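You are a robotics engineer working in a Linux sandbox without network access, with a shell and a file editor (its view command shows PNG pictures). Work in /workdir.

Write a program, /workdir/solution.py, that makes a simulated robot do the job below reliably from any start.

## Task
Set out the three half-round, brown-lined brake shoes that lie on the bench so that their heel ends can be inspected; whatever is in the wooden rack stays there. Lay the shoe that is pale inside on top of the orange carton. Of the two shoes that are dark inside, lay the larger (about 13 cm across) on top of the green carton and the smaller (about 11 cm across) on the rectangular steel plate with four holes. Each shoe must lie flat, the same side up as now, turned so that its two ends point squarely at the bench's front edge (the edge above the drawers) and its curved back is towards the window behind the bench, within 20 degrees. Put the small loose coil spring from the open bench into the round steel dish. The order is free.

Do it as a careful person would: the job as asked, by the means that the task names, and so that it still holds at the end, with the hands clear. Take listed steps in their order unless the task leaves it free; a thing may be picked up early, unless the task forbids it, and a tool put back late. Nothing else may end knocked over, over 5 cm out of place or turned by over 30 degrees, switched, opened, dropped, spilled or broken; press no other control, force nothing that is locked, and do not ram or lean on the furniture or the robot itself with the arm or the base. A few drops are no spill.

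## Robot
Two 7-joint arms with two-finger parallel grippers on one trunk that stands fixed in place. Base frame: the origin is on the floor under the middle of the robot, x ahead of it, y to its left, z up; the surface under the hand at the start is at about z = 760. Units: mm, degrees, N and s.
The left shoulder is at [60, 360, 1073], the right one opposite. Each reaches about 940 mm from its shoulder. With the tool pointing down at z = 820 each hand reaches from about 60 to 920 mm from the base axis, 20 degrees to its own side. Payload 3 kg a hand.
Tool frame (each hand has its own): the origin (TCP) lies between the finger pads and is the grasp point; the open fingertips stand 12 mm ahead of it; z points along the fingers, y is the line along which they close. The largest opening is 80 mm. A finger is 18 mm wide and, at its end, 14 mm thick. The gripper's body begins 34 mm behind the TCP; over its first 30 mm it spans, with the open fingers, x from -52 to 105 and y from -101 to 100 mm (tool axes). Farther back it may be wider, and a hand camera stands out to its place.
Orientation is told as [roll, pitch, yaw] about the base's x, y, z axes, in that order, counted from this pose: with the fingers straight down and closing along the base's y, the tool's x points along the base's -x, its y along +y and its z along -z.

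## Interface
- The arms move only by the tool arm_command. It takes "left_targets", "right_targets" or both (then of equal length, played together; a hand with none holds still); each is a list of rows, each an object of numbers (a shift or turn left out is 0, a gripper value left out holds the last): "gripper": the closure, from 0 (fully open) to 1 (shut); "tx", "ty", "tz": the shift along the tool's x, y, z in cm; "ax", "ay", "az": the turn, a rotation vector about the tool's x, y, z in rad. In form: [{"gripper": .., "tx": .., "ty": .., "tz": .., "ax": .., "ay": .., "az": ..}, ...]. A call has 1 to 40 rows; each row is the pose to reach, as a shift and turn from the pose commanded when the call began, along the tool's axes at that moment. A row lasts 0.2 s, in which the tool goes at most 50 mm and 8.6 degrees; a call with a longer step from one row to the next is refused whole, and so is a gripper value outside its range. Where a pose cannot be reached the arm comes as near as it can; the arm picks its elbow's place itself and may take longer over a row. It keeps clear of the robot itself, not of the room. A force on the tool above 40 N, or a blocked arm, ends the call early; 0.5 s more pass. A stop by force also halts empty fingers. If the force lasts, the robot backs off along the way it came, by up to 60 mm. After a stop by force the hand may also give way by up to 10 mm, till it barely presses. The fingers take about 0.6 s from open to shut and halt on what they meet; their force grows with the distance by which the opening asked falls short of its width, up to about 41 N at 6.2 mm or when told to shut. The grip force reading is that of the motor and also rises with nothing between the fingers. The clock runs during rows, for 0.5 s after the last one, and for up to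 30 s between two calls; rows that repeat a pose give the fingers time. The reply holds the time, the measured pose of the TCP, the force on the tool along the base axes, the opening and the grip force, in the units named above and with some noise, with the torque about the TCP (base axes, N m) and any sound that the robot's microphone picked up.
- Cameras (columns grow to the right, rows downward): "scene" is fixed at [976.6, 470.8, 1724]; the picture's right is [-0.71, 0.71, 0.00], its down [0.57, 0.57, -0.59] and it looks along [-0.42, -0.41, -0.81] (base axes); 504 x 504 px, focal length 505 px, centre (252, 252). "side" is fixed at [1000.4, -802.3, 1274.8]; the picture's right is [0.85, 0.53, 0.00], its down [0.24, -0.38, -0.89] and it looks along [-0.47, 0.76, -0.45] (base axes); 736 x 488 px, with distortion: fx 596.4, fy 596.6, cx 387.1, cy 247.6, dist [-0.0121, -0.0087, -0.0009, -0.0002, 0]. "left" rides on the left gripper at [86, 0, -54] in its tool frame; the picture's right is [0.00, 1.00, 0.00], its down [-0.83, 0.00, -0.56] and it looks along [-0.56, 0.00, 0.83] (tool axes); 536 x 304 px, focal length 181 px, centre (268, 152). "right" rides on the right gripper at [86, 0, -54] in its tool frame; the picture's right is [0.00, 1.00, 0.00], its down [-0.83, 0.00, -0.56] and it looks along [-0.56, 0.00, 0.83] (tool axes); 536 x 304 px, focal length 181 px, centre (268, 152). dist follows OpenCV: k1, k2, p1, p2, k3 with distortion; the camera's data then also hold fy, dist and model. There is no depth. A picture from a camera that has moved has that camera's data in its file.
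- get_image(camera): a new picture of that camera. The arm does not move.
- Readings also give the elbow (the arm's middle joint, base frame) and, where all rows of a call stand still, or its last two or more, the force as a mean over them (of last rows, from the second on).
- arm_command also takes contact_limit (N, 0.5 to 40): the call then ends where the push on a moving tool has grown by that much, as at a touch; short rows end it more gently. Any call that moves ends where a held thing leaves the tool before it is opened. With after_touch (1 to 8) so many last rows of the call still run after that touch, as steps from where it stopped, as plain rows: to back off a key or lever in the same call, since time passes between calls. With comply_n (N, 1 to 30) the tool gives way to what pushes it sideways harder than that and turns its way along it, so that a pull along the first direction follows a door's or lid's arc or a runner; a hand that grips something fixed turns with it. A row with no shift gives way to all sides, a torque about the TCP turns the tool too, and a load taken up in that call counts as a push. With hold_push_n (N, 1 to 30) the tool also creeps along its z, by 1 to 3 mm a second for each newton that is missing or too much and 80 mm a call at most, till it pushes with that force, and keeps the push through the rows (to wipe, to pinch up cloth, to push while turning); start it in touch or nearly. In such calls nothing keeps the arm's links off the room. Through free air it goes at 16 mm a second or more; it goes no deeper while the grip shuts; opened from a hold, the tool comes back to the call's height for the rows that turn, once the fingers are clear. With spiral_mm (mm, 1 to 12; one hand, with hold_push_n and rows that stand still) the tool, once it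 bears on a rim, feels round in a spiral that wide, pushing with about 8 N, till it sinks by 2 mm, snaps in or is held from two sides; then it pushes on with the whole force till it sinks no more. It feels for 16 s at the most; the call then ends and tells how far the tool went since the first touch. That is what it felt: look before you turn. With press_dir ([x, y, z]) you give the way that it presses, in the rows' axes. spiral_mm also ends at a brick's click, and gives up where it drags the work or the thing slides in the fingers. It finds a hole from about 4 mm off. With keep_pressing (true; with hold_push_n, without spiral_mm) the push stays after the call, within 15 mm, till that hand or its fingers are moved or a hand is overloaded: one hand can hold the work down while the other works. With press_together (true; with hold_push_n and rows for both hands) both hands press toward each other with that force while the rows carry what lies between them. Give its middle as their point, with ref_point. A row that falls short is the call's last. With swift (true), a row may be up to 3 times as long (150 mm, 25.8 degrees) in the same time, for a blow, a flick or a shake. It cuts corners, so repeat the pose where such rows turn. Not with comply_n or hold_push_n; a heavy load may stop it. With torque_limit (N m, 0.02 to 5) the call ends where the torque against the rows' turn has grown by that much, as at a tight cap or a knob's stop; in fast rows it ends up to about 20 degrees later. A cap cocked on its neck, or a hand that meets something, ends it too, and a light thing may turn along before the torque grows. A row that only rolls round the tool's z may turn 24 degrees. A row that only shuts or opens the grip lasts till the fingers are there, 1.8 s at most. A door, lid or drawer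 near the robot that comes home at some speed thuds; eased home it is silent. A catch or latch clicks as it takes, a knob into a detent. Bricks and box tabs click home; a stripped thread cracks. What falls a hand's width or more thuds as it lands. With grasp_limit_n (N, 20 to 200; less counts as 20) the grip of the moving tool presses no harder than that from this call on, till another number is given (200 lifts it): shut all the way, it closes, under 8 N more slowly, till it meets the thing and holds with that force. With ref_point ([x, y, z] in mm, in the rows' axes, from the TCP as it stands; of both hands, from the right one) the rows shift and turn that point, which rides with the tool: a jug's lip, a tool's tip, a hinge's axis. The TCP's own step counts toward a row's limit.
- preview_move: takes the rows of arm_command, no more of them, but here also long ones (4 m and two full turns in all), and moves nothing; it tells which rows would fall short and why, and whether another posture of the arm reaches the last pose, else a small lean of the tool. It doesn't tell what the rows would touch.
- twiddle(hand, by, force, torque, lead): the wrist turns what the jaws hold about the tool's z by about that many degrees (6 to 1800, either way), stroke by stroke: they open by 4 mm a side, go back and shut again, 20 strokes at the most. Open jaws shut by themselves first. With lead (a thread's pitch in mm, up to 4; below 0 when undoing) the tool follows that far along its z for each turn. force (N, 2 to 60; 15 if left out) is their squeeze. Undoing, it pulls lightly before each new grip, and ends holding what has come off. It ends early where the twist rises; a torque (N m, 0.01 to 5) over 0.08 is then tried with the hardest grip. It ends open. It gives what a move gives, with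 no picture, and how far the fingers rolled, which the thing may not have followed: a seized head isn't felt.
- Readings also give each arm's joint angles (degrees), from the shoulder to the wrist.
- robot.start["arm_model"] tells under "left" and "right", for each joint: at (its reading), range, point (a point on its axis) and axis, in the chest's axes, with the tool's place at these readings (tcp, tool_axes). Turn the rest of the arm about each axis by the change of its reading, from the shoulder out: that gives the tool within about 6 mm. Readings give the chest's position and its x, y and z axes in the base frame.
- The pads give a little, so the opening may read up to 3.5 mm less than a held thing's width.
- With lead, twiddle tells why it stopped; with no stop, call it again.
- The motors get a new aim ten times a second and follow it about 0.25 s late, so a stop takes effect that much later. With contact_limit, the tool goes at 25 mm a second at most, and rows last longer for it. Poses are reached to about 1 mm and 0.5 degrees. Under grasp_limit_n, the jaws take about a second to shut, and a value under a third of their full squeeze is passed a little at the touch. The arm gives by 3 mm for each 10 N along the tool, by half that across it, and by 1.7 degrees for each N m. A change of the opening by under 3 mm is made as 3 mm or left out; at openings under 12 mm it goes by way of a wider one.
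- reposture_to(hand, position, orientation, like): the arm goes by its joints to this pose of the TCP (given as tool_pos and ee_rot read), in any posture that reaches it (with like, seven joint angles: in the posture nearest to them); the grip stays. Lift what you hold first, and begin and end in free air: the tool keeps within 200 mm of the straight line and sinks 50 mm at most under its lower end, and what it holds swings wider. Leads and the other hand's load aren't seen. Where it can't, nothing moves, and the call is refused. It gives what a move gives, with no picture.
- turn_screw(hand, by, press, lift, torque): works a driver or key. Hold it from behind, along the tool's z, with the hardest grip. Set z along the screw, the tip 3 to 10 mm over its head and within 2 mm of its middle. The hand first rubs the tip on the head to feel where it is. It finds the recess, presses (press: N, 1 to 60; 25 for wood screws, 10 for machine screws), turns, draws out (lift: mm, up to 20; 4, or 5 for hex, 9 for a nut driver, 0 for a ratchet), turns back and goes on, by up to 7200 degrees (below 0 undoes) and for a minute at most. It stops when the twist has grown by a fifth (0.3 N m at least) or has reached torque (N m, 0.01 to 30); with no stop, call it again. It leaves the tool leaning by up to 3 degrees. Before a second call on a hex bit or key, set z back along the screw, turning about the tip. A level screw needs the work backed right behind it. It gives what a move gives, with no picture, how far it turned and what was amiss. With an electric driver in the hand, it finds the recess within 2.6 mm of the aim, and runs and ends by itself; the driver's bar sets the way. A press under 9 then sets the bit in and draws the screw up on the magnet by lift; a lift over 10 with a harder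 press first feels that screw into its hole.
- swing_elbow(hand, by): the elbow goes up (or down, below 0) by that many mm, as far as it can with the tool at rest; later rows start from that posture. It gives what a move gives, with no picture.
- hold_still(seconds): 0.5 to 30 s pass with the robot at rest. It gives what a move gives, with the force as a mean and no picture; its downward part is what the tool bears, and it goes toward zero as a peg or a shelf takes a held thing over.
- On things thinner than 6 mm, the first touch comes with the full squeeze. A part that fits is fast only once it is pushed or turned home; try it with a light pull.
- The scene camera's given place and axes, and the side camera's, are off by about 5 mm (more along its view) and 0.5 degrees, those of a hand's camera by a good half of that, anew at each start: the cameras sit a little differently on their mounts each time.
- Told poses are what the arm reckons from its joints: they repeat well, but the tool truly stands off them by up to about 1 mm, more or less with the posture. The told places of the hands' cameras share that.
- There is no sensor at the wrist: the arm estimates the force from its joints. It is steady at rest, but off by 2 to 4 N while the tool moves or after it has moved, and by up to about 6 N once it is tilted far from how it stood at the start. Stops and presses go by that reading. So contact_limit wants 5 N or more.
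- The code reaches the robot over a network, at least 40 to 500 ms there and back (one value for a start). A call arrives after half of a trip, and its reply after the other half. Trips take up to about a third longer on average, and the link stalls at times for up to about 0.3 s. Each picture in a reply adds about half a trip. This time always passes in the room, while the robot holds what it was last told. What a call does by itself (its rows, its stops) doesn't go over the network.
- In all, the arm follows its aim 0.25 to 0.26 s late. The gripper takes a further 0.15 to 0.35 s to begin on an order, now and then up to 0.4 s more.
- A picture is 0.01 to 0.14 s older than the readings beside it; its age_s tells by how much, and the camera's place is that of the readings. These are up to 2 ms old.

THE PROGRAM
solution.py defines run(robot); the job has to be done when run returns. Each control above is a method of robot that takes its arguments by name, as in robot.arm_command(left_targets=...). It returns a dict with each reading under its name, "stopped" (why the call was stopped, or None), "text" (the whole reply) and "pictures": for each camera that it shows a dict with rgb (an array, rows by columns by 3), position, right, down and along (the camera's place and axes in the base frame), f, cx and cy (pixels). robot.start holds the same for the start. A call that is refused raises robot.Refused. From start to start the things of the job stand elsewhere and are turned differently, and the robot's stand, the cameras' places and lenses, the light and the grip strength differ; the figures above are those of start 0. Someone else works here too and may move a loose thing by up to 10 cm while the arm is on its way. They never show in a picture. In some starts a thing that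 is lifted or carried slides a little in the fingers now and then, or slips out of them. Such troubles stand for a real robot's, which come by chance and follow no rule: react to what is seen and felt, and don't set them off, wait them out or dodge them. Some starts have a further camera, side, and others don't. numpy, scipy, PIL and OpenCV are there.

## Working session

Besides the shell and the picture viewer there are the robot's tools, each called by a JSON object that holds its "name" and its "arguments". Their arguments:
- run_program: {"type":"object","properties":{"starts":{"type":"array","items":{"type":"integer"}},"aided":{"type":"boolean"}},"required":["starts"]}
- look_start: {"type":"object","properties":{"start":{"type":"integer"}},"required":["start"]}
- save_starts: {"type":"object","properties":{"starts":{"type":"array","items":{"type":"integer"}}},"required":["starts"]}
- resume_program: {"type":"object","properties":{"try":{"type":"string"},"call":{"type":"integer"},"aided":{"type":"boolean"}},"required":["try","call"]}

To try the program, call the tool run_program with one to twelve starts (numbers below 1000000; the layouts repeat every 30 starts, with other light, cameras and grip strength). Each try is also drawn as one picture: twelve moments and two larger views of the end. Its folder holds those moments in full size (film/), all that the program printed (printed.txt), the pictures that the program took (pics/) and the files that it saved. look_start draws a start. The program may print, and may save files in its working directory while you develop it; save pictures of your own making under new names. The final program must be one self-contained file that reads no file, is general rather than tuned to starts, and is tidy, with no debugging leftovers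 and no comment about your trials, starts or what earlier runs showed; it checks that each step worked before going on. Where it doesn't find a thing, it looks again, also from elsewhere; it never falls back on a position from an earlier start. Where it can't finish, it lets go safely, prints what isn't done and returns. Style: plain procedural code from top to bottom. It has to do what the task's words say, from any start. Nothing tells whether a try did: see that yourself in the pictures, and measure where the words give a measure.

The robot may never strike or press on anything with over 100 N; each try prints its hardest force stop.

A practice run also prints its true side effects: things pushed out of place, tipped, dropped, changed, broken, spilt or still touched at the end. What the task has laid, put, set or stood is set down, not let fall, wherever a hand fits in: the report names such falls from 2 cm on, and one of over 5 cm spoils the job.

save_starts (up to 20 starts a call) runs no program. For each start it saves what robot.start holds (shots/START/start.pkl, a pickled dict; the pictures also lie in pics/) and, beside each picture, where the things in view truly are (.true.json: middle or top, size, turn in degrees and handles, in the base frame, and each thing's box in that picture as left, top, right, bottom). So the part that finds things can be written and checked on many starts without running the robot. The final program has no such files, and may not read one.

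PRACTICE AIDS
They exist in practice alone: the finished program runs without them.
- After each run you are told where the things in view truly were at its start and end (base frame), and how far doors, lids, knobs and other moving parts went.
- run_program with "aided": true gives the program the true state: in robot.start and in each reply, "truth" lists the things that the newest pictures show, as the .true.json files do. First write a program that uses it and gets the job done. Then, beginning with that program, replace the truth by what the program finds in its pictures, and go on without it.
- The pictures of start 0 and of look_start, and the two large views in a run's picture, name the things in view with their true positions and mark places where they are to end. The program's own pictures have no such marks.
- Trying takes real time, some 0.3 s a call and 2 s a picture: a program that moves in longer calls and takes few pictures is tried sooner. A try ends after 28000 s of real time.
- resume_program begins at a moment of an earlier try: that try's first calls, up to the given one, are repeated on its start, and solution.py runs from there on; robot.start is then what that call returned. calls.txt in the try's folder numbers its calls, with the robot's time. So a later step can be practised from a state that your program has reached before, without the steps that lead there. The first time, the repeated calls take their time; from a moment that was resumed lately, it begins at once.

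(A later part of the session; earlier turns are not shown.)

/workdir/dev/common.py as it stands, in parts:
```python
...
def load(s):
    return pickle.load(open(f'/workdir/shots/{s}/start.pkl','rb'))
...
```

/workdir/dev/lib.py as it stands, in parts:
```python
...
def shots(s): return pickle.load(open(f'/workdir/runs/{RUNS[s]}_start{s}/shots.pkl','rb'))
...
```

```bash
cd /workdir && cat dev/motion.py
```

```text
import itertools
from types import SimpleNamespace

import cv2
import numpy as np
from scipy import ndimage
from scipy.optimize import least_squares
from scipy.spatial.transform import Rotation

BENCH = 760.0
SIDE = {"left": 1, "right": -1}
MAP_ORIGIN, MAP_SIZE, MAP_STEP = np.array([220.0, -720.0]), (410, 700), 2.0
WORK_AREA = np.array([[280.0, -690.0], [1000.0, 600.0]])
CAMERA_AT = np.array([86.0, 0, -54])
CAMERA_AXES = np.array([[0, 1, 0], [-0.829, 0, -0.559], [-0.559, 0, 0.829]]).T
OPENING = 44.0
TOUCHING = 30.0

THINGS = ("spring", "large dark shoe", "pale shoe", "small dark shoe")
SUPPORTS = ("dish", "green carton", "orange carton", "plate")
TARGET = dict(zip(THINGS, SUPPORTS), **{"fallen spring": "dish"})
RADIUS = {"pale shoe": 59.0, "large dark shoe": 59.0, "small dark shoe": 48.5, "spring": 10.5, "dish": 62.0}
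SIDES = {"orange carton": (140.0, 120.0), "green carton": (100.0, 90.0), "plate": (100.0, 80.0), "fallen spring": (34.0, 21.0)}
HEIGHT = {"pale shoe": 25.0, "large dark shoe": 25.0, "small dark shoe": 25.0, "spring": 34.0, "fallen spring": 21.0,
          "orange carton": 70.0, "green carton": 90.0, "plate": 8.0, "dish": 26.0}
SHOE_ARC, SHOE_WALL, SPRING_PITCH, DISH_FLOOR = 81.0, 21.0, 5.3, 4.0
LEAST_SCORE = {"shoe": 0.38, "spring": 0.21, "carton": 0.27, "plate": 0.36, "dish": 0.29}


def wrap(angle, middle=0.0):
    return (angle - middle + 180.0) % 360.0 - 180.0 + middle


def turn(xy, angle):
    c, s = np.cos(np.radians(angle)), np.sin(np.radians(angle))
    return np.stack([c * xy[..., 0] - s * xy[..., 1], s * xy[..., 0] + c * xy[..., 1]], -1)


def polar(radius, angle):
    return np.stack([radius * np.cos(np.radians(angle)), radius * np.sin(np.radians(angle))], -1)


def lattice(*ranges):
    return np.array(list(itertools.product(*ranges)), float)


def tool_axes(poses):
    poses = np.asarray(poses, float)
    angles = np.stack([0 * poses[..., 3], poses[..., 4], poses[..., 3]], -1)
    return Rotation.from_euler("xyz", angles, degrees=True).as_matrix() * [-1, 1, -1]


def to_base(poses, place):
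    """Tool poses given in the frame of a thing at place (x, y, z, yaw), in the base frame."""
    out = np.array(poses, float)
    out[..., :2] = turn(out[..., :2], place[3]) + place[:2]
    out[..., 2:4] += place[2:4]
    return out


def to_thing(pose, place):
    out = np.array(pose, float)
    out[:2] = turn(out[:2] - place[:2], -place[3])
    out[2:4] -= place[2:4]
    return out


def shoulder(job, hand):
    return job.model[hand]["point"][1] + job.chest


def unwind(job, hand, poses):
    """The same poses, with the yaw counted the way that the wrist can turn there."""
    poses = np.array(poses, float)
    away = poses[..., :2] - shoulder(job, hand)[:2]
    poses[..., 3] = wrap(poses[..., 3], np.degrees(np.arctan2(away[..., 1], away[..., 0])) - 45 * SIDE[hand])
    return poses


def joints(job, hand, poses):
    """Joint angles for each pose with the elbow up, and how far they miss it."""
    arm = job.model[hand]
    away = poses[:, :2] - shoulder(job, hand)[:2]
    bearing = np.degrees(np.arctan2(away[:, 1], away[:, 0]))
    q = np.tile([0.0, 30, 0, 105, 0, 50, 0], (len(poses), 1))
    q[:, 0], q[:, 6] = -SIDE[hand] * bearing, SIDE[hand] * (poses[:, 3] - bearing)
    wanted, free = tool_axes(poses), [0, 1, 3, 4, 5, 6]
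    for _ in range(25):
        frame, shift, lines = Rotation.identity(len(poses)), np.zeros((len(poses), 3)), []
        for j in range(7):
            axis, point = frame.apply(arm["axis"][j]), frame.apply(arm["point"][j]) + shift
            step = Rotation.from_rotvec(axis * np.radians(q[:, j:j + 1] - arm["at"][j]))
            frame, shift = step * frame, step.apply(shift - point) + point
            lines.append((axis, point))
        tcp = frame.apply(arm["tcp"]) + shift
        twist = Rotation.from_matrix(wanted @ arm["tool_axes"]) * frame.inv()
        error = np.hstack([poses[:, :3] - job.chest - tcp, 200 * twist.as_rotvec()])
        J = np.stack([np.hstack([np.cross(lines[j][0], tcp - lines[j][1]), 200 * lines[j][0]]) for j in free], 2)
        change = np.linalg.solve(J.mT @ J + 200 * np.eye(6), J.mT @ error[..., None])[..., 0]
        q[:, free] += np.clip(np.degrees(change), -20, 20)
    return q, np.linalg.norm(error, axis=1)


def strain(job, hand, poses):
    """How awkward each pose is for the arm: 0 is easy, inf is out of reach."""
    q, miss = joints(job, hand, poses)
    low, high = job.model[hand]["range"].T
    slack = np.minimum(q - low, high - q).min(1)
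    cost = (np.clip(25 - slack, 0, None) / 10 + np.clip(62 - q[:, 3], 0, None) / 8
            + np.clip(15 - q[:, 5], 0, None) / 8 + np.clip(abs(q[:, 4]) - 45, 0, None) / 15)
    unfit = (miss > 3) | (slack < 5) | (q[:, 3] < 42) | (SIDE[hand] * poses[:, 1] < -270)
    return np.where(unfit, np.inf, cost)


def hand_points(opening):
    """Points on the underside of the fingers, the gripper's body and its camera, in the tool frame."""
    parts = [lattice((-9, 0, 9), side * (opening / 2 + np.array([0, 0.5, 1]) * thick), (z,))
             for side in (1, -1) for z, thick in ((12, 14), (-4, 17), (-20, 24))]
    parts.append(lattice((-33, -11, 11, 33), np.linspace(-102, 102, 11), (-34,)))
    parts.append(lattice((-52, 60, 82, 105), (-24, 0, 24), (-34,)))
    parts.append(lattice((-45, 0, 45), (-45, 0, 45), (-90,)))
    return np.vstack(parts)


def footprint(kind):
    """The outline of a thing, in its own frame."""
    if kind in SIDES:
        return np.array([[1, 1], [-1, 1], [-1, -1], [1, -1]]) * SIDES[kind] / 2
    if "shoe" in kind:
        angles = np.linspace(-SHOE_ARC, SHOE_ARC, 13)
        return np.vstack([polar(RADIUS[kind], angles), polar(RADIUS[kind] - SHOE_WALL, angles[::-1])])
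    return polar(RADIUS[kind], np.arange(0, 360, 15))


def middle(kind, place):
    """The middle of a thing's outline. A shoe's place is the centre of its arc, its yaw points at its back."""
    return place[:2] + polar(0.54 * RADIUS[kind] if "shoe" in kind else 0, place[3])


def seat(job, support):
    """The height at which things lie on a support."""
    return job.places[support][2] + (DISH_FLOOR if support == "dish" else HEIGHT[support])


def inset(job, support, point):
    """How far a point lies inside the outline of a support."""
    offset = turn(point - job.places[support][:2], -job.places[support][3])
    return RADIUS[support] - np.hypot(*offset) if support == "dish" else (np.array(SIDES[support]) / 2 - abs(offset)).min()


def stamp(kind, place, margin=0.0, scale=1.0):
    corners = (turn(footprint(kind) * scale, place[3]) + place[:2] - MAP_ORIGIN) / MAP_STEP
    mask = cv2.fillPoly(np.zeros(MAP_SIZE[::-1], np.uint8), [np.round(corners * 16).astype(np.int32)], 1, shift=4)
    return grow(mask, margin) > 0


def grow(heights, margin):
    width = 2 * int(round(margin / MAP_STEP)) + 1
    return cv2.dilate(heights, cv2.getStructuringElement(cv2.MORPH_ELLIPSE, (width, width)))


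def relief(job, without=None):
    """Heights over the bench: the measured clutter and the things of the job where they are now."""
    heights = job.clutter.copy()
    for kind, place in job.places.items():
        if kind != without:
            mask = stamp(kind, place)
            if kind == "dish":
                mask &= ~stamp(kind, place, scale=0.8)
            heights[mask] = np.maximum(heights[mask], place[2] + HEIGHT[kind] - BENCH)
    return heights


def carried(poses, points):
    """Where points in the tool frame are at each pose."""
    return poses[:, None, :3] + points @ tool_axes(poses).mT


def lookup(chart, points):
    cell = np.clip(np.round((points[..., :2] - MAP_ORIGIN) / MAP_STEP), 0, np.array(MAP_SIZE) - 1).astype(int)
    return chart[cell[..., 1], cell[..., 0]]


def intrusion(heights, points):
    return BENCH + lookup(heights, points) - points[..., 2]


def crowding(heights, poses, opening):
    """How near the hand comes to anything at each pose: 0 is well clear, from TOUCHING on it may touch."""
    points = hand_points(opening)
    world, above = carried(poses, points), np.clip(-points[:, 2], 0, 30) / 30
    cost = np.zeros(len(poses))
    for margin, weight in ((1, 2 * TOUCHING), (6, 3.0), (12, 1.0), (22, 0.3)):
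        depth = intrusion(grow(heights, margin), world) + above * margin * 0.7
        cost += weight * np.clip(depth.max(1) / 4, 0, 1) * (1 + np.clip(depth, 0, 10).sum(1) / 100)
    return cost


def grasps(kind):
    """Tool poses that hold the thing, in its own frame, and how little each is liked."""
    leans = (0, -8, 10, 18, 25, 32, 40)
    if "shoe" in kind:
        along, flip, lean = lattice((-62, -53, -36, -18, 0, 18, 36, 53, 62), (-90, 90), leans).T
        point, yaw, gap, dislike = polar(RADIUS[kind] - SHOE_WALL / 2, along), along + flip, 2.5, (along / 36) ** 2
    else:
        yaws, gaps = (range(0, 360, 20), (4, 11)) if kind == "spring" else ((0, 180), (2.5,))
        yaw, gap, lean = lattice(yaws, gaps, leans).T
        point, dislike = np.zeros((len(yaw), 2)), gap / 20
    height = gap + 12 * np.cos(np.radians(lean)) + 9 * np.sin(np.radians(abs(lean)))
    return np.column_stack([point, height, yaw, lean]), dislike + abs(lean) / 15


def load_points(kind, hold):
    """Points on the underside of a thing that is held at hold, in the tool frame."""
    outline = footprint(kind)
    return (np.column_stack([outline, np.zeros(len(outline))]) - hold[:3]) @ tool_axes(hold)


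def goals(job, kind):
    """Places on its target where the thing may be laid, and how little each is liked."""
    centre, foot = job.places[TARGET[kind]][:2], seat(job, TARGET[kind])
    if "spring" in kind:
        return [(np.array([*(centre - [back, 0]), foot, yaw]), back / 12) for back in (0, 15) for yaw in range(0, 360, 20)]
    return [(np.array([*(centre - polar(0.56 * RADIUS[kind] + back, yaw)), foot, yaw]), ((yaw - job.heading) / 5) ** 2 + (back / 6) ** 2)
            for back in (0, 7, 13) for yaw in job.heading + np.array([0, -5, 5, -10, 10])]


def pose_costs(job, hand, heights, poses, opening=OPENING):
    poses = unwind(job, hand, poses)
    return strain(job, hand, poses) + crowding(heights, poses, opening)


def best_move(job, kind, start, ends):
    """The cheapest way to take the thing from start to one of the ends: cost, hand, hold, end."""
    holds, dislike = grasps(kind)
    heights = relief(job, without=kind)
    best = (np.inf, None, None, None)
    for hand in SIDE:
        picks = to_base(holds, start)
        first = dislike + pose_costs(job, hand, heights, picks)
        for pose in job.failed[hand]:
            first += 3 * ((np.linalg.norm(picks[:, :3] - pose[:3], axis=1) < 15) & (abs(wrap(picks[:, 3] - pose[3])) < 25))
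        usable = np.flatnonzero(np.isfinite(first))
        if len(usable):
            second = pose_costs(job, hand, heights, np.vstack([to_base(holds[usable], end) for end, _ in ends]))
            total = second.reshape(len(ends), -1) + first[usable] + np.array([[extra] for _, extra in ends])
            e, g = np.unravel_index(total.argmin(), total.shape)
            if total[e, g] < best[0]:
                best = (total[e, g], hand, holds[usable[g]], ends[e][0])
    return best


def free_spots(job, kind, near, yaw):
    """A few places on the bare bench, near a point, where the thing can be set down for the time being."""
    room = ndimage.distance_transform_edt((relief(job, without=kind) == 0) & job.bare) * MAP_STEP
    x, y = np.meshgrid(*[MAP_ORIGIN[k] + MAP_STEP * np.arange(MAP_SIZE[k]) for k in (0, 1)])
    merit = np.minimum(room, 95) - 0.08 * np.hypot(x - near[0], y - near[1])
    merit[room < (RADIUS[kind] + 6 if "shoe" in kind else 40)] = -np.inf
    spots = []
    while len(spots) < 3 and np.isfinite(merit.max()):
        at = np.unravel_index(merit.argmax(), merit.shape)
        spots.append(np.array([*([x[at], y[at]] - 0.75 * middle(kind, np.array([0, 0, 0, yaw]))), BENCH, yaw]))
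        merit[np.hypot(x - x[at], y - y[at]) < 90] = -np.inf
    return spots


def plan(job, kind):
    """The next move of a thing, to its target or to a spot on the way: cost, hand, hold, end, whether it is the last."""
    start, ends = job.places[kind], goals(job, kind)
    best = (*best_move(job, kind, start, ends), True)
    if best[0] > 4:
        for spot in free_spots(job, kind, (570, np.clip(ends[0][0][1], -40, 250)), job.heading):
            first = best_move(job, kind, start, [(spot + [0, 0, 0, skew], abs(skew) / 60) for skew in (0, -45, 45)])
            cost = first[0] + 3 + (best_move(job, kind, first[3], ends)[0] if first[0] < best[0] else 0)
            if cost < best[0]:
                best = (cost, *first[1:], False)
    return best


def tool_pose(job, hand):
    angles = job.reply[hand + "_ee_rot"]
    return np.array(job.reply[hand + "_tool_pos"]), Rotation.from_euler("xyz", angles, degrees=True).as_matrix() * [-1, 1, -1]


def pose_now(job, hand):
    position, axes = tool_pose(job, hand)
    yaw = np.degrees(np.arctan2(-axes[0, 1], axes[1, 1]))
    return np.array([*position, wrap(yaw, job.yaw[hand]), np.degrees(np.arctan2(axes[2, 0], -axes[2, 2]))])


def gap(job, hand):
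    return job.reply[hand + "_finger_gap"]


def raised(pose, by):
    return pose + [0, 0, by, 0, 0]


def send(job, hand, way, opening=None, **limits):
    """Plays the poses as rows. Tells whether the tool got to the last one."""
    for first in range(0, len(way), 40):
        part = np.array(way[first:first + 40], float)
        position, axes = tool_pose(job, hand)
        steps = np.hstack([(part[:, :3] - position) @ axes / 10, Rotation.from_matrix(axes.T @ tool_axes(part)).as_rotvec()])
        rows = [dict(zip(("tx", "ty", "tz", "ax", "ay", "az"), map(float, step))) for step in steps]
        if opening is not None:
            rows = [dict(row, gripper=1 - opening / 80) for row in rows]
        job.reply = job.robot.arm_command(**{hand + "_targets": rows}, **limits)
        position, axes = tool_pose(job, hand)
        miss = np.linalg.norm(part[:, :3] - position, axis=1) + 100 * np.linalg.norm(tool_axes(part) - axes, axis=(1, 2))
        job.yaw[hand] = part[miss.argmin(), 3]
        if job.reply["stopped"] or miss[-1] > 10:
            return False
    return True


def line(start, end, step):
    count = max(1, np.ceil(np.linalg.norm((end - start)[:3]) / step), np.ceil(np.hypot(*(end - start)[3:]) / min(7, step / 4)))
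    return list(np.linspace(start, end, int(count) + 1)[1:])


def glide(job, hand, goal, step, opening=None, **limits):
    """Goes straight to a pose, by so many mm a row."""
    start = pose_now(job, hand)
    return send(job, hand, line(start, np.r_[goal[:3], wrap(goal[3], start[3]), goal[4]], step), opening, **limits)


def route(job, hand, start, goal):
    """Poses from start to goal that keep low over the relief and bend round what stands in the way."""
    kind, hold = job.held.get(hand, (None, None))
    load = load_points(kind, hold) if kind else np.zeros((0, 3))
    points = np.vstack([load, hand_points(24 if kind else 80)])
    heights = relief(job, without=kind)
    hazard = grow(np.uint8((heights > 0) | ~job.bare), 10)
    if kind and "shoe" in kind:
        heights[heights > 0] += 4 + 0.5 * abs(hold[1])
    wide = grow(heights, 16)
    narrow = np.maximum(np.minimum(wide, 115), grow(heights, 5))
    part = np.linspace(0, 1, len(line(start, goal, 10)) + 1)[:, None]
    outward = np.diff([np.linalg.norm(pose[:2] - shoulder(job, hand)[:2]) for pose in (start, goal)])[0]
    direct = start + part * (goal - start)
    direct[:, 3:] = start[3:] + part ** (0.6 if outward > 150 else 1.6 if outward < -150 else 1) * (goal - start)[3:]
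    if kind:
        direct[:, 2] = BENCH + hold[2]
    aside, best = np.r_[turn((goal - start)[:2], 90), 0, 0, 0], (np.inf, direct)
    for bow, swerve in lattice((0, -0.08, 0.08, -0.18, 0.18, -0.3, 0.3), (0, -0.08, 0.08)):
        path = direct + aside * (bow * np.sin(np.pi * part) + swerve * np.sin(2 * np.pi * part))
        world = carried(path, points)
        cost = np.clip(intrusion(wide, world).max(1), 0, None).mean() / 40 + abs(bow) + abs(swerve)
        cost += 2 * lookup(hazard, world[:, :len(load)]).mean() if kind else 0
        if cost < best[0] and (bow == swerve == 0 or strain(job, hand, path[::3]).max() < 4):
            best = (cost, path)
    path = best[1]
    floor = path[:, 2] + np.clip(intrusion(narrow, carried(path, points)).max(1) + (28 if kind else 14), 0, None)
    run = np.r_[0, np.cumsum(np.linalg.norm(np.diff(path[:, [0, 1, 3]], axis=0) * [1, 1, 2], axis=1))]
    path[:, 2] = (floor - 0.9 * np.clip(abs(run[:, None] - run) - 20, 0, None)).max(1)
    return path


def travel(job, hand, goal, opening=None):
    """Goes to a pose by a safe route. Tells whether the tool got there."""
    start, goal = pose_now(job, hand), unwind(job, hand, goal)
    path, step = route(job, hand, start, goal), 30 if hand in job.held else 42
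    pace = np.maximum(np.linalg.norm(np.diff(path[:, :3], axis=0), axis=1) / step, np.hypot(*np.diff(path[:, 3:], axis=0).T) / 7)
    clock = np.r_[0, np.cumsum(pace + 1e-6)]
    ticks = np.linspace(0, clock[-1], int(np.ceil(clock[-1])) + 1)[1:]
    across = list(np.column_stack([np.interp(ticks, clock, column) for column in path.T]))
    up, down = [line(a, b, step) if abs(a[2] - b[2]) > 1 else [] for a, b in ((start, path[0]), (path[-1], goal))]
    return send(job, hand, up + across + down, opening)
```

```bash
cd /workdir && cat dev/vision.py; cat dev/wrap.py; cat dev/lib.py
```

```text
def blur(image, sigma):
    return cv2.GaussianBlur(image, (0, 0), sigma)


def mounted(told, mount):
    """A camera's place and axes, given how far it sits off its nominal mount (mm and degrees)."""
    at, axes = told
    return at + axes @ mount[:3], axes @ Rotation.from_rotvec(np.radians(mount[3:])).as_matrix()


def make_view(hand, picture, opening, load=None):
    """A hand camera's picture as logarithms, with a mask of what the fingers and their load leave clear."""
    lens = np.array([[picture["f"], 0, picture["cx"] - 0.5], [0, picture["f"], picture["cy"] - 0.5], [0, 0, 1]])
    told = (np.array(picture["position"], float), np.column_stack([picture["right"], picture["down"], picture["along"]]))
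    clear = np.zeros(picture["rgb"].shape[:2], np.uint8)
    clear[2:-16, 2:-2] = 1
    solids = [np.vstack([lattice((-13, 13), side * (opening / 2 + np.array([-4, 17])), (15,)),
                         lattice((-16, 16), side * (opening / 2 + np.array([2, 36])), (-30,))]) for side in (1, -1) if opening is not None]
    if load is not None:
        solids.append(np.vstack([load * 1.05 + [0, 0, 4], load * 1.05 - [0, 0, 27]]))
    for solid in solids:
        rays = (solid - CAMERA_AT) @ CAMERA_AXES @ lens.T
        cv2.fillConvexPoly(clear, cv2.convexHull(np.int32(rays[:, :2] / rays[:, 2:])), 0)
    return SimpleNamespace(hand=hand, lens=lens, told=told, at=told[0], axes=told[1], clear=clear, cast=0,
                           log=np.log(picture["rgb"].astype(np.float32) + 12))


def rectify(view, image, origin, size, step, z, yaw=0.0, mode=cv2.INTER_LINEAR):
    """The picture as it falls on a patch of the level plane at height z."""
    plane = np.column_stack([[*polar(step, yaw), 0], [*polar(step, yaw + 90), 0], np.array([*origin, z]) - view.at])
    return cv2.warpPerspective(image, view.lens @ view.axes.T @ plane, size, flags=mode | cv2.WARP_INVERSE_MAP)


def covered(view, origin, size, step, z, slope, yaw=0.0):
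    """Where the view shows that patch, no more obliquely than slope, and the squared distance to there."""
    x, y = [np.float32(start + step * np.arange(count)) for start, count in zip(turn(origin - view.at[:2], -yaw), size)]
    aside, above = x ** 2 + y[:, None] ** 2, np.float32(view.at[2] - z)
    clear = rectify(view, view.clear, origin, size, step, z, yaw, cv2.INTER_NEAREST) > 0
    return clear & (aside < (slope * above) ** 2) & (above > 0), aside + above ** 2


def slope_of(image, step):
    """The gradient per mm, as complex numbers."""
    soft = blur(image, 0.8 / step ** 0.5)
    return (cv2.Sobel(soft, -1, 1, 0) + 1j * cv2.Sobel(soft, -1, 0, 1)) / (8 * step)


def feature(name, log, step):
    """A map of one feature of a rectified picture. Slopes keep their direction as a phase, edges twice that."""
    around = np.ones((2 * int(3.3 / step) + 1,) * 2, np.uint8)
    redness = log[..., 0] - log[..., 1]
    if name == "shade":
        return log.mean(2)
    if name in ("orange", "green"):
        tint = (redness / 0.2 - 0.6) * (log[..., 1] - log[..., 2] > 0.3 * redness) if name == "orange" else -redness / 0.1 - 0.3
        return cv2.morphologyEx(np.clip(tint, 0, 1), cv2.MORPH_CLOSE, around, iterations=6) - 1
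    if name == "edge":
        square = slope_of(log, step) ** 2
        strength = abs(square).mean(2)
        return square.mean(2) / (np.sqrt(cv2.dilate(strength, around) * strength) + 0.015 ** 2)
    if name == "red slope":
        slope, faint = slope_of(np.maximum(np.exp(log[..., 0]) - np.exp(log[..., 1]), 0), step), 0.012
    else:
        slope, faint = slope_of(log[..., 0], step), 0.04
    return slope / np.hypot(cv2.dilate(abs(slope), around), faint)


def fuse(views, name, origin, size, step, z):
    """The mean of a feature over the views on a level patch, nearer views counting more."""
    total, weights = np.zeros(size[::-1], np.complex64), np.zeros(size[::-1], np.float32)
    for view in views:
        shown, distance = covered(view, origin, size, step, z, 4.0 if len(views) == 1 else 1.6)
        if shown.any():
            weight = shown * (4e4 / distance) ** 2
            weights += weight
            if name != "hidden":
                total += weight * feature(name, rectify(view, view.log, origin, size, step, z), step)
    return np.complex64(weights == 0) if name == "hidden" else total / (weights + 1e-9)


def arc(radius, first=0, last=360, centre=0):
    """Points along an arc and their outward normals, as complex numbers."""
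    count = int(np.radians(last - first) * radius) + 1
    normals = np.exp(1j * np.radians(first + (np.arange(count) + 0.5) * (last - first) / count))
    return np.array([centre + radius * normals, normals])


def box(length, width, corner):
    """Points along the sides of a rectangle, short of its corners, and their outward normals."""
    sides = []
    for normal, (depth, span) in zip((1, 1j, -1, -1j), [(length, width), (width, length)] * 2):
        along = np.arange(corner - span / 2, span / 2 - corner + 0.1)
        sides.append([normal * (depth / 2 + 1j * along), normal + 0 * along])
    return np.hstack(sides)


def template(kind):
    """What a thing looks like from above: feature, height over its foot, points with normals, weight."""
    top = HEIGHT[kind]
    if "shoe" in kind:
        outer, inner = RADIUS[kind] - 0.4, RADIUS[kind] - 4.8
        beyond = np.hstack([arc(inner, SHOE_ARC + 2, SHOE_ARC + 20), arc(inner, -SHOE_ARC - 20, -SHOE_ARC - 2)])
        return [("red slope", top, arc(inner, -SHOE_ARC, SHOE_ARC), 0.7), ("red slope", top, beyond, -0.1),
                ("edge", top, arc(outer, -SHOE_ARC, SHOE_ARC), 0.3), ("hidden", top, arc(inner, -SHOE_ARC, SHOE_ARC), 0.25)]
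    if kind == "spring":
        return [("slope", top, arc(7.2), 0.35), ("slope", top, arc(10.8), -0.35), ("edge", top, arc(7.2), 0.15), ("edge", top, arc(10.8), 0.15)]
    if kind == "fallen spring":
        points = lattice(np.arange(-24, 24.1, 0.5), range(-15, 16)) @ [1, 1j]
        body, ridge = (abs(points.real) < 17) & (abs(points.imag) < 9), (abs(points.real) < 14) & (abs(points.imag) < 7)
        along, coils = np.array([points, 1 + 0 * points]), np.array([points, np.sin(2 * np.pi * points.real / SPRING_PITCH)])
        return [("slope", 18, coils[:, ridge], 1.0), ("edge", 18, along[:, body], 0.4), ("edge", 18, along[:, ~body], -0.4)]
    if kind == "dish":
        return [("edge", top, arc(RADIUS[kind]), 0.7), ("edge", DISH_FLOOR, arc(46), 0.3), ("hidden", top, arc(RADIUS[kind]), 0.2)]
    length, width = SIDES[kind]
    if kind == "plate":
        holes = np.hstack([arc(3, centre=x + 1j * y) for x, y in lattice((-40, 40), (-30, 30))])
        return [("edge", top, box(length, width, 10), 0.6), ("slope", top, holes, 0.4), ("hidden", top, box(length, width, 10), 0.25)]
    face = np.hstack([box(length - inset, width - inset, 0) for inset in (8, 24, 40)])
    return [("edge", top, box(length, width, 0), 1.0), (kind.split()[0], top, face, 0.4), ("hidden", top, box(length, width, 0), 0.2)]


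def match(views, kind, foot, low, high, step, yaws):
    """Scores for a thing standing at height foot anywhere between two corners: the best, and its yaw, for each cell."""
    parts = template(kind)
    half = int(max(abs(points).max() for _, _, (points, _), _ in parts) / step) + 2
    origin, size = np.array(low) - half * step, tuple(int(n) + 1 + 2 * half for n in np.subtract(high, low) / step)
    maps = {(name, height): fuse(views, name, origin, size, step, foot + height) for name, height in {part[:2] for part in parts}}
    best, best_yaw = np.full(size[::-1], -1.0), np.zeros(size[::-1])
    for yaw in yaws:
        spin = np.exp(1j * np.radians(yaw))
        kernels = {key: np.zeros((2 * half + 1,) * 2, np.complex64) for key in maps}
        for name, height, (points, normals), weight in parts:
            at, order = np.round(points * spin / step), 2 if name == "edge" else 1 if "slope" in name else 0
            np.add.at(kernels[name, height], (half + at.imag.astype(int), half + at.real.astype(int)), weight / len(at) * (normals * spin) ** order)
        score = sum(cv2.filter2D(part(maps[key]), -1, part(kernels[key])) for key in maps for part in (np.real, np.imag))
        best_yaw[score > best] = yaw
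        best = np.maximum(best, score)
    return best[half:-half, half:-half], best_yaw[half:-half, half:-half]


def all_yaws(kind):
    return np.arange(0, 360, 8) if "shoe" in kind else np.arange(0, 180, 5) if kind in SIDES else [0]


def refine(views, kind, place, reach=4.0, swing=8.0):
    """The best fit near a place: score and place."""
    yaws = place[3] + (np.arange(-swing, swing + 1, 1.5) if len(all_yaws(kind)) > 1 else np.zeros(1))
    score, yaw = match(views, kind, place[2], place[:2] - reach, place[:2] + reach, 0.8, yaws)
    row, column = np.unravel_index(score.argmax(), score.shape)
    return score[row, column], np.array([*(place[:2] - reach + 0.8 * np.array([column, row])), place[2], wrap(yaw[row, column])])


def candidates(views, kind, foot, low, high, count):
    """The best few fits between two corners, best first: score and place."""
    step = 1.0 if "spring" in kind else 1.6
    score, yaw = match(views, kind, foot, low, high, step, all_yaws(kind))
    found = []
    for _ in range(count):
        row, column = np.unravel_index(score.argmax(), score.shape)
        found.append(refine(views, kind, np.array([*(low + step * np.array([column, row])), foot, yaw[row, column]])))
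        cv2.circle(score, (column, row), int(16 / step), -1, -1)
    return sorted(found, key=lambda fit: -fit[0])


def paleness(views, kind, place):
    """How bright the inside of a shoe is against its lining, as a logarithm."""
    shades = []
    for inset, height in ((2.5, HEIGHT[kind]), (6.5, HEIGHT[kind]), (14, 14)):
        shade = fuse(views, "shade", place[:2] - 64, (129, 129), 1.0, place[2] + height).real
        at = np.round(polar(RADIUS[kind] - inset, place[3] + np.arange(-70, 71, 2)) + 64).astype(int)
        shades.append(np.median(shade[at[:, 1], at[:, 0]]))
    return np.mean(shades[1:]) - shades[0]


def bench_matches(views):
    """Pairs of rays from two views that meet the same speck of the bench."""
    size, step = MAP_SIZE, MAP_STEP
    grain, shown, pairs = [], [], []
    for view in views:
        shade = rectify(view, view.log.mean(2), MAP_ORIGIN, size, step, BENCH)
        fine = blur(shade, 0.8) - blur(shade, 4)
        grain.append(fine / np.sqrt(blur(fine * fine, 6) + 1e-5))
        shown.append(cv2.erode(np.uint8(covered(view, MAP_ORIGIN, size, step, BENCH, 1.1)[0]), np.ones((31, 31))) > 0)
    for i, j in itertools.combinations(range(len(views)), 2):
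        spots = []
        for r, c in np.argwhere((shown[i] & shown[j])[20:-20:20, 20:-20:20]) * 20 + 20:
            fit = cv2.matchTemplate(grain[j][r - 18:r + 19, c - 18:c + 19], grain[i][r - 12:r + 13, c - 12:c + 13], cv2.TM_CCOEFF_NORMED)
            y, x = np.unravel_index(fit.argmax(), fit.shape)
            if fit[y, x] > 0.6 and 0 < y < 12 and 0 < x < 12:
                dx, dy = [(after - before) / (4 * peak - 2 * after - 2 * before + 1e-6) for before, peak, after in (fit[y, x - 1:x + 2], fit[y - 1:y + 2, x])]
                spots.append([(c, r, 0), (c + x - 6 + dx, r + y - 6 + dy, 0)])
        if len(spots) > 2:
            points = np.array(spots) * step + [*MAP_ORIGIN, BENCH]
            pairs.append([(views[k], (points[:, n] - views[k].at) @ views[k].axes) for n, k in enumerate((i, j))])
    return pairs


def calibrate(job, views):
    """Finds each hand camera's mounting error and colour cast from its views of the bench."""
    pairs = bench_matches(views)

    def hit(view, rays, mounts):
        at, axes = mounted(view.told, mounts[:6] if view.hand == "left" else mounts[6:])
        rays = rays @ axes.T
        return at[:2] + rays[:, :2] * (BENCH - at[2]) / rays[:, 2:]

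    def misfit(mounts):
        return np.concatenate([(hit(*a, mounts) - hit(*b, mounts)).ravel() for a, b in pairs] + [mounts / np.repeat([3, 0.3, 3, 0.3], 3)])

    mounts = np.zeros(12)
    for scale in (3, 1):
        mounts = least_squares(misfit, mounts, loss="cauchy", f_scale=scale).x
    job.mount = {"left": mounts[:6], "right": mounts[6:]}
    patch = (np.array([480.0, -350.0]), (80, 180), 4.0, BENCH)
    for hand in SIDE:
        colours = [rectify(view, view.log + view.cast, *patch)[covered(view, *patch, 1.3)[0]] for view in views if view.hand == hand]
        job.cast[hand] = np.median(np.vstack(colours), 0)


def correct(job, view):
    """Applies what is known of the camera's mount and colour cast to a view."""
    view.at, view.axes = mounted(view.told, job.mount[view.hand])
    view.log, view.cast = view.log + view.cast - job.cast[view.hand], job.cast[view.hand]
    return view


def stereo_points(first, second):
    """Points of the scene from two views side by side."""
    base = (second.at - first.at)[:2]
    length, yaw, above = np.hypot(*base), np.degrees(np.arctan2(base[1], base[0])), first.at[2] - BENCH
    step = above / 190
    patch = (first.at[:2] - turn(np.array([360.0, 270]) * step, yaw), (660, 540), step, BENCH)
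    greys = [np.uint8(np.clip(128 + 110 * rectify(view, view.log.mean(2), *patch, yaw), 0, 255)) for view in (first, second)]
    shown = [cv2.erode(np.uint8(covered(view, *patch, 1.35, yaw)[0]), np.ones((7, 7))) > 0 for view in (first, second)]
    matcher = cv2.StereoSGBM_create(minDisparity=-24, numDisparities=96, blockSize=5, P1=200, P2=1200, disp12MaxDiff=1,
                                    uniquenessRatio=15, speckleWindowSize=80, speckleRange=1, mode=cv2.STEREO_SGBM_MODE_HH)
    shift = matcher.compute(*greys) / 16
    rows, columns = np.nonzero(shown[0] & (shift > -length / step + 1) & (shift >= -24))
    shift = shift[rows, columns]
    both = shown[1][rows, np.clip(np.round(columns - shift).astype(int), 0, patch[1][0] - 1)]
    on_bench = np.column_stack([patch[0] + turn(np.column_stack([columns, rows]) * step, yaw), np.full(len(rows), BENCH)])
    return (first.at + (on_bench - first.at) * (length / (length + shift * step))[:, None])[both]


def height_map(pairs):
    """Heights over the bench from stereo pairs; -1000 where nothing was seen."""
    maps = np.full((len(pairs), *MAP_SIZE[::-1]), -1000, np.float32)
    for heights, pair in zip(maps, pairs):
        points = stereo_points(*pair) - [*MAP_ORIGIN, BENCH]
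        level = abs(points[:, 2]) < 10
        if level.sum() > 2000:
            terms = np.column_stack([points[:, :2] / 100, np.ones(len(points))])
            points[:, 2] -= terms @ least_squares(lambda tilt: terms[level][::40] @ tilt - points[level, 2][::40], np.zeros(3), loss="cauchy").x
        cell = np.round(points[:, :2] / MAP_STEP).astype(int)
        inside = ((cell >= 0) & (cell < MAP_SIZE)).all(1)
        np.maximum.at(heights, (cell[inside, 1], cell[inside, 0]), points[inside, 2])
        heights[:] = cv2.morphologyEx(heights, cv2.MORPH_CLOSE, np.ones((3, 3)))
    maps.sort(0)
    middle = np.take_along_axis(maps, -1 - (maps > -1000).sum(0, keepdims=True) // 2, 0)[0]
    return cv2.medianBlur(np.where(maps[-2] > 22, maps[-2], middle), 5)


def chart(job, heights):
    """Keeps what stands on the bench apart from the things of the job, where the bench is bare, and how it is turned."""
    top = cv2.morphologyEx(np.uint8(heights > -10), cv2.MORPH_OPEN, np.ones((9, 9))) > 0
    job.clutter = np.where(heights > 4.5, heights, 0)
    uneven = cv2.morphologyEx(np.uint8(heights > 2.2), cv2.MORPH_OPEN, np.ones((11, 11))) > 0
    for kind, place in job.places.items():
        job.clutter[stamp(kind, place, 4) | (stamp(kind, place, 18) & (heights < place[2] - BENCH + HEIGHT[kind] + 8))] = 0
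        uneven[stamp(kind, place, 26)] = False
    job.bare = top & ~uneven
    rows = np.flatnonzero(top.any(1))
    front = top[rows].argmax(1)
    slant, _ = least_squares(lambda line: line[0] * (rows - rows.mean()) + line[1] - front, [0, np.median(front)], loss="cauchy").x
    job.heading = -np.degrees(np.arctan(slant))


import pickle, traceback, sys, time
NAMES={'large aluminium brake shoe':'pale shoe','oily iron brake shoe':'large dark shoe','small iron brake shoe':'small dark shoe','clutch spring':'spring','brake shoes carton':'orange carton','piston kit carton':'green carton','sump plate':'plate','steel parts dish':'dish'}
LOG=open('log.txt','w'); SHOTS=[]; TRUTH={}; J=[]; DEPTH=[0]
def fmt(x):
    if isinstance(x,np.ndarray): return '['+' '.join(f'{v:.0f}' if abs(v)>20 else f'{v:.1f}' for v in x.ravel()[:8])+']'
    if isinstance(x,(float,np.floating)): return f'{x:.2f}'
    if isinstance(x,(tuple,list)): return '('+' '.join(fmt(v) for v in x[:6])+')'
    if isinstance(x,SimpleNamespace): return '.'
    return str(x)
def log(*a): print(' '*DEPTH[0]+' '.join(fmt(x) for x in a),file=LOG,flush=True)
def true_place(t):
    k=NAMES[t['name']]; c=np.array(t['centre'][:2]); yaw=t['yaw']
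    if 'shoe' in k: yaw+=90; c=c-polar(RADIUS[k]*0.56-1.7,yaw)
    return np.array([*c,t['foot_top_z'][0],wrap(yaw),t['tilt']])
class Spy:
    def __init__(s,r): s.r=r; s.start=r.start; s.Refused=r.Refused; s.n=0; s.t=0
    def __getattr__(s,name):
        def f(**k):
            s.n+=1; r=getattr(s.r,name)(**k); s.t=r.get('time_s',s.t)
            for t in r.get('truth') or []:
                if t['name'] in NAMES: TRUTH[NAMES[t['name']]]=true_place(t)
            if name=='get_image':
                h=k['camera']; j=J[0]; SHOTS.append(dict(n=s.n,tag=[fr.name for fr in traceback.extract_stack() if fr.name in TRACED],hand=h,pic=r['pictures'][h],truth=r.get('truth'),tool=tool_pose(j,h),gap=gap(j,h),held=j.held.get(h),places=dict(j.places)))
            elif name!='arm_command': log('CALL',s.n,name,k)
            elif r['stopped'] and 'as was asked' not in r['stopped']:
                h='left' if 'left_targets' in k else 'right'
                log('STOP',s.n,'t',s.t,r['stopped'][:70],np.array(r[h+'_tool_pos']),np.array(r[h+'_joint angles']),np.array(r[h+'_ft_force']))
            return r
        return f
TRACED=['survey','plan','pick_up','carry','set_down','put_aside','search','inspect','recheck','identify','lay','travel','park','tip_over']
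def traced(name):
    f=globals()[name]
    def g(job,*a,**k):
        if not J: J.append(job)
        if name in('lay','survey','search','pick_up','carry','inspect'): log('>',name,*a,'n',job.robot.n)
        DEPTH[0]+=1; r=f(job,*a,**k); DEPTH[0]-=1
        if name=='travel':
            if not r and not job.reply['stopped']: log('SHORT',job.robot.n,*a,pose_now(job,a[0]),np.array(job.reply[a[0]+'_joint angles']))
        elif name in('recheck','identify'):
            kind=form_now(job,a[1]); t=TRUTH.get(forms(a[1])[0]); p=job.places.get(kind)
            log(name,kind or a[1],r,p,'score',LAST[0],*(['err',np.r_[(p-t[:4])[:3],wrap(p[3]-t[3]) if 'shoe' in kind else 0],'tilt',t[4]] if t is not None and p is not None else ['true',t]))
        elif name in('pick_up','set_down','carry'):
            log('<',name,r,'t',job.robot.t,'gap',gap(job,a[0]),job.held.get(a[0],''),pose_now(job,a[0]),np.array(job.reply[a[0]+'_joint angles']))
        elif name=='survey': log('< survey',job.mount['left'],job.mount['right'],job.heading,job.places.get('pale shoe'),TRUTH.get('pale shoe')); np.savez_compressed('map.npz',clutter=job.clutter.astype(np.float16),bare=job.bare)
        elif name not in('park','lay','inspect'): log('<',name,r)
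        return r
    globals()[name]=g
for n in TRACED:
    if n in globals(): traced(n)
LAST=[0]; _cand=candidates
def candidates(views,*a):
    r=_cand(views,*a); LAST[0]=[f[0] for f in r[:2]] if len(views)==1 or a[1]==BENCH and a[0]!='fallen spring' else LAST[0]; return r
_back=back_off
def back_off(job,hand):
    if hand in job.held: kind,hold=job.held[hand]; log('release at',pose_now(job,hand)[2]-hold[2]-job.places[kind][2],'gap',gap(job,hand),'STOPPED' if job.reply['stopped'] else 'NO CONTACT')
    _back(job,hand)
_run=run
def run(robot):
    try: _run(Spy(robot))
    except Exception: log(traceback.format_exc()); print('CRASH',traceback.format_exc()[-300:])
    finally:
        log('END',J[0].robot.t,'cpu',time.process_time(),*[(k,v) for k,v in TRUTH.items()])
        pickle.dump((SHOTS,J[0].mount,J[0].cast),open('shots.pkl','wb'))
import os,sys,time,pickle
sys.path.insert(0,'/workdir/dev')
from common import *
exec(open('/workdir/dev/motion.py').read()+open('/workdir/dev/vision.py').read()+open('/workdir/dev/main.py').read())
RUNS={0:'004',3:'004',5:'004',1:'005',2:'005',4:'005',6:'005',7:'005',8:'005',9:'005',10:'005',11:'005',14:'006',16:'006',17:'006'}
def shots(s): return pickle.load(open(f'/workdir/runs/{RUNS[s]}_start{s}/shots.pkl','rb'))
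NAMES={'large aluminium brake shoe':'pale shoe','oily iron brake shoe':'large dark shoe','small iron brake shoe':'small dark shoe','clutch spring':'spring','brake shoes carton':'orange carton','piston kit carton':'green carton','sump plate':'plate','steel parts dish':'dish'}
def true_place(t):
    k=NAMES[t['name']]; c=np.array(t['centre'][:2]); yaw=t['yaw']
    if 'shoe' in k: yaw+=90; c=c-polar((RADIUS[k]*0.56-1.7),yaw)
    return np.array([*c,t['foot_top_z'][0],wrap(yaw)])
def places_of(tr): return {NAMES[t['name']]:true_place(t) for t in tr if t['name'] in NAMES}
def survey_of(s):
    S=shots(s); sv=[e for e in S if e['tag']=='survey']; V=[make_view(e['hand'],e['pic'],80) for e in sv]
    f=f'/tmp/C{s}.pkl'; job=SimpleNamespace(mount={},cast={})
    if os.path.exists(f):
        job.mount,job.cast=pickle.load(open(f,'rb')); [correct(job,v) for v in V]
    else: calibrate(job,V); [correct(job,v) for v in V]; pickle.dump((job.mount,job.cast),open(f,'wb'))
    T={t['name']:t for e in sv for t in e['truth']}
    return job,V,T,S
def err(k,p,q):
    d=p-q; d[3]=wrap(d[3]) if 'shoe' in k else (wrap(2*d[3])/2 if k in SIDES else 0)
    if 'shoe' in k: d[:2]=turn(d[:2],-q[3])
    return d[[0,1,3]].round(1)
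```

```bash
cd /workdir && cat > dev/tl.py <<'E'
import sys; sys.path.insert(0,'/workdir/dev')
from lib import *
S,m,c=pickle.load(open(f'/workdir/runs/{sys.argv[1]}/shots.pkl','rb'))
last={}
for e in S:
    for t in e['truth'] or []:
        p=np.array([*t['centre'],t['yaw'],t['tilt']])
        if t['name'] in last and (np.linalg.norm((p-last[t['name']][0])[:3])>4) and (len(sys.argv)<3 or any(a in t['name'] for a in sys.argv[2:])):
            print(last[t['name']][1],'->',e['n'],e['tag'][-2:],e['hand'],t['name'],last[t['name']][0].round(),'->',p.round(),'tool',e['tool'][0].round(),'held' if e['held'] else '')
        last[t['name']]=(p,e['n'])
E
python3 dev/tl.py 008_start7 | cut -c1-200 | head -50; cat dev/common.py
```

```text
import pickle, json, glob, os, numpy as np, cv2
def load(s):
    return pickle.load(open(f'/workdir/shots/{s}/start.pkl','rb'))
def truth(s):
    T={}
    for f in sorted(glob.glob(f'/workdir/shots/{s}/pics/*.true.json')):
        for t in json.load(open(f))['things']:
            T[t['name']]=t
    return T
def tile(ims,cols):
    h=max(i.shape[0] for i in ims); w=max(i.shape[1] for i in ims)
    rows=(len(ims)+cols-1)//cols
    out=np.zeros((rows*h,cols*w,3),np.uint8)
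    for k,i in enumerate(ims):
        if i.ndim==2: i=np.dstack([i]*3)
        out[k//cols*h:k//cols*h+i.shape[0],k%cols*w:k%cols*w+i.shape[1]]=i
    return out
def save(p,rgb): cv2.imwrite(p,np.ascontiguousarray(rgb[...,::-1]) if rgb.ndim==3 else rgb)
def label(im,t):
    im=np.ascontiguousarray(im).copy(); cv2.putText(im,str(t),(4,16),0,0.55,(0,0,0),3); cv2.putText(im,str(t),(4,16),0,0.55,(255,255,0),1); return im
def project(p,P):
    d=np.asarray(P,float)-p['position']; z=d@p['along']
    return np.stack([p['cx']+p['f']*(d@p['right'])/z, p['cy']+p.get('fy',p['f'])*(d@p['down'])/z],-1)
def rect(p,c,z,half,res,yaw=0,off=-0.5):
    g=np.arange(-half,half+1e-6,res); u,v=np.meshgrid(g,g,indexing='xy'); a=np.radians(yaw)
    X=c[0]+u*np.cos(a)+v*np.sin(a); Y=c[1]+u*np.sin(a)-v*np.cos(a)
    q=(project(p,np.dstack([X,Y,X*0+z]))+off).astype(np.float32)
    return cv2.remap(p['rgb'],q[...,0],q[...,1],cv2.INTER_CUBIC)Traceback (most recent call last):
  File "/workdir/dev/tl.py", line 7, in <module>
    p=np.array([*t['centre'],t['yaw'],t['tilt']])
                             ~^^^^^^^
KeyError: 'yaw'
```

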